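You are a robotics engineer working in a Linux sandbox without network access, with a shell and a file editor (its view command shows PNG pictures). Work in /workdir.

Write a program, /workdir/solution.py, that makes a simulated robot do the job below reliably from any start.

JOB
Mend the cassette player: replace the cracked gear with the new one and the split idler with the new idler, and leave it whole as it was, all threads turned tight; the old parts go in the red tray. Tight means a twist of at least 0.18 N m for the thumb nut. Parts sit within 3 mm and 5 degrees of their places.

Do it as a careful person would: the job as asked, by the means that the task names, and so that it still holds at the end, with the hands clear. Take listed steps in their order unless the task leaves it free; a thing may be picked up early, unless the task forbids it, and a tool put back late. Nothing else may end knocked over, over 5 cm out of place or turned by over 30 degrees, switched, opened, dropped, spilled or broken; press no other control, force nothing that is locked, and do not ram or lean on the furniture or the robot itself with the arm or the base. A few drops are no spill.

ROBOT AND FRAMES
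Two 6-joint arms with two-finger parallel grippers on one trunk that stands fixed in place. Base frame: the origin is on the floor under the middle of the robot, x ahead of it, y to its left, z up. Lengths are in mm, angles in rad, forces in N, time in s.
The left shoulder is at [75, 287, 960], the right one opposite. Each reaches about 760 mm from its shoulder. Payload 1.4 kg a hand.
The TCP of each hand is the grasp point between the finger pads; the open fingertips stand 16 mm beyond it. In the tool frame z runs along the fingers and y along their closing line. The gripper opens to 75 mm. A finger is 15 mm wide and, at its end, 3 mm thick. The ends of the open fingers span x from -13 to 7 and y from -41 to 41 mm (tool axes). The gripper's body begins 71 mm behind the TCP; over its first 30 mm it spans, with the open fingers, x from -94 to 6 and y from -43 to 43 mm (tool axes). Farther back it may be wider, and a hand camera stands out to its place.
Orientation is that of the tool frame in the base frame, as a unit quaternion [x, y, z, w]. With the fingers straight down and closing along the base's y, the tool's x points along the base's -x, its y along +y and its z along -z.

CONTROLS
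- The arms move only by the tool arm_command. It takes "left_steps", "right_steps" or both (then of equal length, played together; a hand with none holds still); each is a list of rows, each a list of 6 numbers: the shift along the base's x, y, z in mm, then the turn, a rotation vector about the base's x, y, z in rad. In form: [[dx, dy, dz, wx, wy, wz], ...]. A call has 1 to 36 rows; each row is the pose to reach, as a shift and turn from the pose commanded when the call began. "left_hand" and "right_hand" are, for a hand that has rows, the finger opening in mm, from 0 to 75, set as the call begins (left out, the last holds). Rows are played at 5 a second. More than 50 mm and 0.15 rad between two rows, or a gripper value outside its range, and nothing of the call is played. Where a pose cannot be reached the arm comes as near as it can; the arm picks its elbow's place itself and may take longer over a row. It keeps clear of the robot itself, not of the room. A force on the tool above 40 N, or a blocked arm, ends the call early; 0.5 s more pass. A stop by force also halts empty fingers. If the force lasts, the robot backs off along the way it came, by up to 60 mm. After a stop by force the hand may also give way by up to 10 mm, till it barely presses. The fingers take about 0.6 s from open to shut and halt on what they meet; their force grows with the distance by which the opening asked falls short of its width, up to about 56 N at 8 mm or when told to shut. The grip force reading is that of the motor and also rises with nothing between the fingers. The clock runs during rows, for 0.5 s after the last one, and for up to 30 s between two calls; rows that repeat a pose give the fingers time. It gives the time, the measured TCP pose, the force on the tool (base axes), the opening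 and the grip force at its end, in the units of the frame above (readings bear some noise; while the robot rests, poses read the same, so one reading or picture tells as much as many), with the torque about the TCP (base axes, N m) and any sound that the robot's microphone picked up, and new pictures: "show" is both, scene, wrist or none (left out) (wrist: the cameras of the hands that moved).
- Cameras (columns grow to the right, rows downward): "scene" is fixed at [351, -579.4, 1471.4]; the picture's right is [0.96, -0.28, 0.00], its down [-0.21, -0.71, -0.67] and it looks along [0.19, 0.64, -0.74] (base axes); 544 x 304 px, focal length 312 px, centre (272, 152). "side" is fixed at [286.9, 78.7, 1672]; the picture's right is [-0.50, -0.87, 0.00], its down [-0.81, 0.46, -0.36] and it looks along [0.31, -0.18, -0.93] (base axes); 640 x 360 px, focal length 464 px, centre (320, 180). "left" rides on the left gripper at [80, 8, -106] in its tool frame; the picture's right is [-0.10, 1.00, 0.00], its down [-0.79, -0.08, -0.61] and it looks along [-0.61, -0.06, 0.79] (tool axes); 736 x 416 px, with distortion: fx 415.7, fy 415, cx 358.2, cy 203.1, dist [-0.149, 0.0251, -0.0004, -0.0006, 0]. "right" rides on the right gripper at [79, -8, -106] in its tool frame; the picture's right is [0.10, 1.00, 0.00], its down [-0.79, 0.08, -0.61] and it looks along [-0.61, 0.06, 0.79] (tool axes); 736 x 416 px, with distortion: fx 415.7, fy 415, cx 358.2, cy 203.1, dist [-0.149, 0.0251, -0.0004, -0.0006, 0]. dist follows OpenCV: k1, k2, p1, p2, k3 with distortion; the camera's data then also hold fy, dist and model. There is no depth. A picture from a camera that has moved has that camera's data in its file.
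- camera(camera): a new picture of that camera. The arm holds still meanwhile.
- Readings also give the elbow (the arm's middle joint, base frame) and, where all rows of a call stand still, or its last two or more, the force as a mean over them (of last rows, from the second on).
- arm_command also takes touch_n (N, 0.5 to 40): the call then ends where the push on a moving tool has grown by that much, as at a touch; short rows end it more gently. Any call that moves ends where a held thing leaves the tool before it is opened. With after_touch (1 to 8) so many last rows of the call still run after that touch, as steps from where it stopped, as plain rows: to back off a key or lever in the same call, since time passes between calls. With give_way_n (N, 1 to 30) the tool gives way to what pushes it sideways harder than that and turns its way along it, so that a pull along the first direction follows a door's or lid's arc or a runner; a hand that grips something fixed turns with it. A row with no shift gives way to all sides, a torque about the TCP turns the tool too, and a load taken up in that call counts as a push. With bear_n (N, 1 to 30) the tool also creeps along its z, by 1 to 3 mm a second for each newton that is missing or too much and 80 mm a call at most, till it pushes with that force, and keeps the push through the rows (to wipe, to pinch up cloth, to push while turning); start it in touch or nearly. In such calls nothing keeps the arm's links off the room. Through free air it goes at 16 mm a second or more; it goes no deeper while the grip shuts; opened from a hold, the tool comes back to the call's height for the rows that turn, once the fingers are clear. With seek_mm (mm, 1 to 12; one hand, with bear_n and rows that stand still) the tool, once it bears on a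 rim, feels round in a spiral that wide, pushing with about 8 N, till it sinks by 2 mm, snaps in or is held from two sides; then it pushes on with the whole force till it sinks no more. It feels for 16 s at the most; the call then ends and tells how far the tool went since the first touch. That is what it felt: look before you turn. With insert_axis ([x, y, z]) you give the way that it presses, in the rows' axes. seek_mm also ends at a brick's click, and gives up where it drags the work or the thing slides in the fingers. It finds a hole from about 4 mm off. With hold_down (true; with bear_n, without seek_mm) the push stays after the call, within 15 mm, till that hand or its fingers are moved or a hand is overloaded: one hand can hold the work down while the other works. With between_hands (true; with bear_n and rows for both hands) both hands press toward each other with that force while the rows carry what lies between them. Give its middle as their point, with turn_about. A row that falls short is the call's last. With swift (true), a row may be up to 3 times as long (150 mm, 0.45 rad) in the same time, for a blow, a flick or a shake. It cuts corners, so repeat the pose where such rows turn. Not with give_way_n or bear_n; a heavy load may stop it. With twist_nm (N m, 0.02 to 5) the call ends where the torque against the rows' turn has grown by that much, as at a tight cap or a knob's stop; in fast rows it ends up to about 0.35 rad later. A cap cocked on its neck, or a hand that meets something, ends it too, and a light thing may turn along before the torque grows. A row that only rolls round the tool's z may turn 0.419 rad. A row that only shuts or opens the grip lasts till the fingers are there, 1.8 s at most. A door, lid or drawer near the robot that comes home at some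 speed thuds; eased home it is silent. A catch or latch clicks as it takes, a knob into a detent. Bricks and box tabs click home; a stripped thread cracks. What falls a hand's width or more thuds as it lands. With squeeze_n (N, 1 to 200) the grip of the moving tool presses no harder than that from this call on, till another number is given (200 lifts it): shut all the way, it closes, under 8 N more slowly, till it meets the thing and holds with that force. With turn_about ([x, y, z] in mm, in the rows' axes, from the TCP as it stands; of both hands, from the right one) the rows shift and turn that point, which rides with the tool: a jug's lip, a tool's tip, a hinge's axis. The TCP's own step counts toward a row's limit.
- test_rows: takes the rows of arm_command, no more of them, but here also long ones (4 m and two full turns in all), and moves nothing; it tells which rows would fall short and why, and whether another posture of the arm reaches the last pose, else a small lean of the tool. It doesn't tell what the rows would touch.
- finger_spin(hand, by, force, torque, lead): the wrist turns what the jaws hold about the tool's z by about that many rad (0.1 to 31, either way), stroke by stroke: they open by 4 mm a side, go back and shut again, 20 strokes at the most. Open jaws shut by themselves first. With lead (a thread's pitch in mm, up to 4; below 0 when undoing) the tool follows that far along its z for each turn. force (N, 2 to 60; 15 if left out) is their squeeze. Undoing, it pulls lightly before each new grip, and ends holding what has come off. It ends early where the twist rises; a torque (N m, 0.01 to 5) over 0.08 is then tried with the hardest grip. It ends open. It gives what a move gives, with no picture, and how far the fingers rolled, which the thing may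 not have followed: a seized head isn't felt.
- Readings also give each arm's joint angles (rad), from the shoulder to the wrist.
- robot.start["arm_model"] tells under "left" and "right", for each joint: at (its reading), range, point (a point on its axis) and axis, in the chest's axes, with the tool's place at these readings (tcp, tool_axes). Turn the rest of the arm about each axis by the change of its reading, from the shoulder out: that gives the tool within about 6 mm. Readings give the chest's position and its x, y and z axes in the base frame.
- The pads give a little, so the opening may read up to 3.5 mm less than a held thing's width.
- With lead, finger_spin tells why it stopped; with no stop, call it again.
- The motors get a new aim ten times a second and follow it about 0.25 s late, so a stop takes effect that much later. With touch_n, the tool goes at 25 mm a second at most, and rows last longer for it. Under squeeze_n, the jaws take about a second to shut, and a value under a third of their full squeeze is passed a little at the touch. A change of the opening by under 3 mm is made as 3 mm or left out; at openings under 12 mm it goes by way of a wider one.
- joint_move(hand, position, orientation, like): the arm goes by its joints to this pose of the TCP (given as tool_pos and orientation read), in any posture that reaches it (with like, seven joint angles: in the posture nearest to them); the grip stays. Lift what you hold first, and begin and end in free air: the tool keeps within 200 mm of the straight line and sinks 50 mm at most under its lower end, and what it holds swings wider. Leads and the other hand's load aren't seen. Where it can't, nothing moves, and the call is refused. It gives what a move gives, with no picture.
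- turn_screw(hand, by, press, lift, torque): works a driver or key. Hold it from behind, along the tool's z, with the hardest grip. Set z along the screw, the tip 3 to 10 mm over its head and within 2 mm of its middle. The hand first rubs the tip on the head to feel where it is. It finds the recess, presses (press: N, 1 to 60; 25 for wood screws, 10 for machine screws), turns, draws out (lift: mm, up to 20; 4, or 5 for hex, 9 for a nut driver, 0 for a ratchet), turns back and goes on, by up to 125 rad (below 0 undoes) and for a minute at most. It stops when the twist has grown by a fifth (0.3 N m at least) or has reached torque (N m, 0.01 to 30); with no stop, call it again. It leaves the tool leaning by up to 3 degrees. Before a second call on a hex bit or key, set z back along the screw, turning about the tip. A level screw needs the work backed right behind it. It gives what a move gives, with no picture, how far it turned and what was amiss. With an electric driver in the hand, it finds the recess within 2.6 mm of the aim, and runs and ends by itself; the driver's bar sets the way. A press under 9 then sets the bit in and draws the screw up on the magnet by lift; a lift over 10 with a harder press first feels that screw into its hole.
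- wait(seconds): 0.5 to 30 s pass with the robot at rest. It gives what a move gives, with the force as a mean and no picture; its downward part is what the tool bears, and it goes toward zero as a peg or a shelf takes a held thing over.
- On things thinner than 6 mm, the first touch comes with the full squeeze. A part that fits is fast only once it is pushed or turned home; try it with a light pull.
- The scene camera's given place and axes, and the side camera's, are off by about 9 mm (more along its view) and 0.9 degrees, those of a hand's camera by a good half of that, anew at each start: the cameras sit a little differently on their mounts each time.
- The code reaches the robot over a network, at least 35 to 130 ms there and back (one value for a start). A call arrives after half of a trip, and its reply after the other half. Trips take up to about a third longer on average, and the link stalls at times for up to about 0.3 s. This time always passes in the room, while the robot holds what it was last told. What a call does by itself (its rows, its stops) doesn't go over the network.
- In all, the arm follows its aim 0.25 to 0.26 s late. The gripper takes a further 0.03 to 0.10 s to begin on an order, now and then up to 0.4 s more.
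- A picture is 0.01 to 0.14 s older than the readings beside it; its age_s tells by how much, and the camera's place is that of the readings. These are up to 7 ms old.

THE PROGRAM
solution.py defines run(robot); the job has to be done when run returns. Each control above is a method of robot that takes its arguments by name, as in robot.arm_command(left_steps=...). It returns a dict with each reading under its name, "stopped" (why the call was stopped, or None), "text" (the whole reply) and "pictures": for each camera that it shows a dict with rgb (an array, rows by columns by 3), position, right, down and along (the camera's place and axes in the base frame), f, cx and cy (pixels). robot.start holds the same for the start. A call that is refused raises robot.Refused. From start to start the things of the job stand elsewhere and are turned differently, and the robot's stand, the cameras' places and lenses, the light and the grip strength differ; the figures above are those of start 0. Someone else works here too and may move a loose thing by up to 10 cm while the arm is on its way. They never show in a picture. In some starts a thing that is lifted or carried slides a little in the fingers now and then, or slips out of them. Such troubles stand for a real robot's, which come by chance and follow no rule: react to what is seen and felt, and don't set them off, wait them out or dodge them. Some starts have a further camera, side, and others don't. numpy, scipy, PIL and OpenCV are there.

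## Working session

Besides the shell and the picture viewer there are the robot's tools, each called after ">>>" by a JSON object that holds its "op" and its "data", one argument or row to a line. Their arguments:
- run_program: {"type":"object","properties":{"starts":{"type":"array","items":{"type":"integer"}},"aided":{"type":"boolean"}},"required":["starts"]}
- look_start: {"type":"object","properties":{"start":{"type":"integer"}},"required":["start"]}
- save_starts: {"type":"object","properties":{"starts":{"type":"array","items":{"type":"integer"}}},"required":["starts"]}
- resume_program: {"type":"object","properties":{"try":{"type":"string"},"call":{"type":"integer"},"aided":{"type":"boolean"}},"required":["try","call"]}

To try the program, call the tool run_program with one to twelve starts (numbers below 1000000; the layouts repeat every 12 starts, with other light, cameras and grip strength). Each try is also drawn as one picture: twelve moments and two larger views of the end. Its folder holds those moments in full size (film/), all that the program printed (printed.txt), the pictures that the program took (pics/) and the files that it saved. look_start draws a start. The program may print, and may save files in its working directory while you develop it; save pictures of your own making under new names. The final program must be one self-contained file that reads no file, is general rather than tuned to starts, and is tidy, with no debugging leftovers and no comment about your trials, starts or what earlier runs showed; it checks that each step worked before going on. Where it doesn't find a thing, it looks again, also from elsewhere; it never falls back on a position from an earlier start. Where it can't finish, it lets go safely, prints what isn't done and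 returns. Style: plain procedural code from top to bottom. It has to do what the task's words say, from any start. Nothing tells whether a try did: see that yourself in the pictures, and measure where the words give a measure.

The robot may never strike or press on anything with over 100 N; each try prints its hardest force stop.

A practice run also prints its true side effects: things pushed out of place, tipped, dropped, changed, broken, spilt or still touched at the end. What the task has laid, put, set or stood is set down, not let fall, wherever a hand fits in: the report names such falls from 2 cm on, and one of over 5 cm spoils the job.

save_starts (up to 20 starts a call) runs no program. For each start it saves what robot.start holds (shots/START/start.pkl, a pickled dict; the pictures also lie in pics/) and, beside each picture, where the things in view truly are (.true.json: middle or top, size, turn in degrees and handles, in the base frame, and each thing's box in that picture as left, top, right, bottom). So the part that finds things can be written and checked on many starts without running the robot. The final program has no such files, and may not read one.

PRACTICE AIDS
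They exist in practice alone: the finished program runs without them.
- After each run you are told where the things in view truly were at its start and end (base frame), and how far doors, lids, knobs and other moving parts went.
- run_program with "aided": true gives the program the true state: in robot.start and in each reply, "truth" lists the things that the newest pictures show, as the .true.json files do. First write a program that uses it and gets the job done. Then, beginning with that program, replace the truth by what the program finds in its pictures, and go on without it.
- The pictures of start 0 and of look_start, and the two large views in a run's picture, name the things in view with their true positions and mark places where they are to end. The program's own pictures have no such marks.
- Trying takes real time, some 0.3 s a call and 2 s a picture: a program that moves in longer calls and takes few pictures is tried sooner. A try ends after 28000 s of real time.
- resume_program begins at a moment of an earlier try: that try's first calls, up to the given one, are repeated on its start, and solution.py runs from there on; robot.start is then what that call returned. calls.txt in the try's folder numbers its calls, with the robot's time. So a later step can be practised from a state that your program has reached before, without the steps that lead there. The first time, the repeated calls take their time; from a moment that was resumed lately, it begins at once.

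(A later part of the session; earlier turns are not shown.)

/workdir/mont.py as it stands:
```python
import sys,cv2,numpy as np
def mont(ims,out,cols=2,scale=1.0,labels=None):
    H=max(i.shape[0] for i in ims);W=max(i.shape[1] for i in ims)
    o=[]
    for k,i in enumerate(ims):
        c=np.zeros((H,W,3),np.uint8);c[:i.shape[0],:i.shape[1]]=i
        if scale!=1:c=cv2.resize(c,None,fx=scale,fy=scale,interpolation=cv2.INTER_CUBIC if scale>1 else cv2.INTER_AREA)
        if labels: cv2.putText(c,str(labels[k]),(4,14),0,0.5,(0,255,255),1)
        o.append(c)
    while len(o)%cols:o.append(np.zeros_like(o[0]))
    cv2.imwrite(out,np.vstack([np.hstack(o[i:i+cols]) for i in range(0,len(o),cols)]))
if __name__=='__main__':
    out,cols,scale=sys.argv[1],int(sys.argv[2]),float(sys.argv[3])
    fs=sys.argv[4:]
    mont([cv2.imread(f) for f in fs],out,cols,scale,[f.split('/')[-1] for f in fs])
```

View /workdir/v2.png

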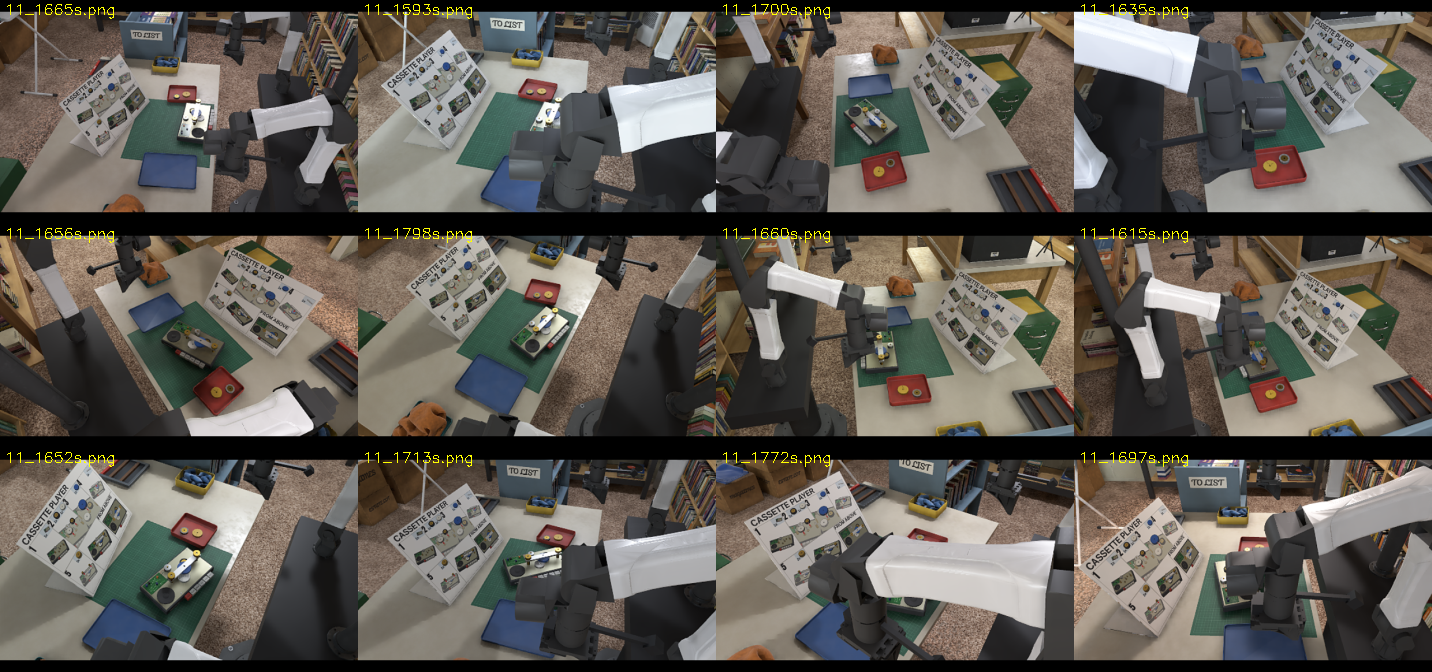

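```bash
cd /workdir && d=runs/064_start403/pics; fs=$(ls $d/*.png | awk -F/ '{split($NF,a,"_"); if (a[1]+0>378 && a[1]+0<412) print $0}'); python3 mont.py v.png 4 0.48 $fs; cmp solution.py runs/064_start403/solution.py && echo same; sed -n 388,398p runs/064_start403/calls.txt
```

```text
same
388 695.8 s arm_command
389 696.6 s arm_command
390 697.4 s arm_command
391 699.0 s arm_command
392 700.0 s arm_command
393 702.7 s arm_command
394 703.8 s arm_command
395 706.6 s arm_command
396 707.6 s arm_command
397 709.4 s arm_command
398 710.2 s arm_command
```

View /workdir/v.png

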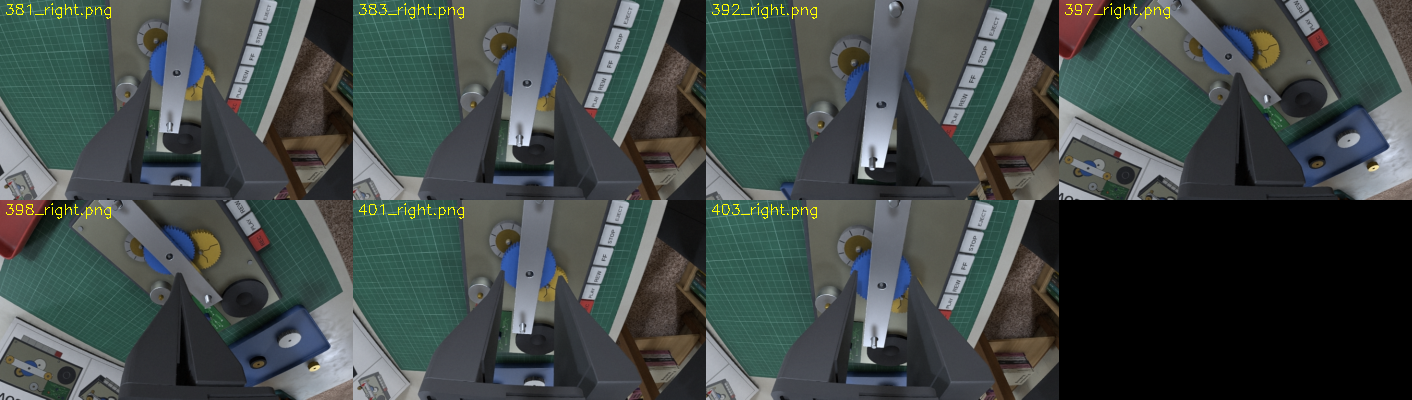

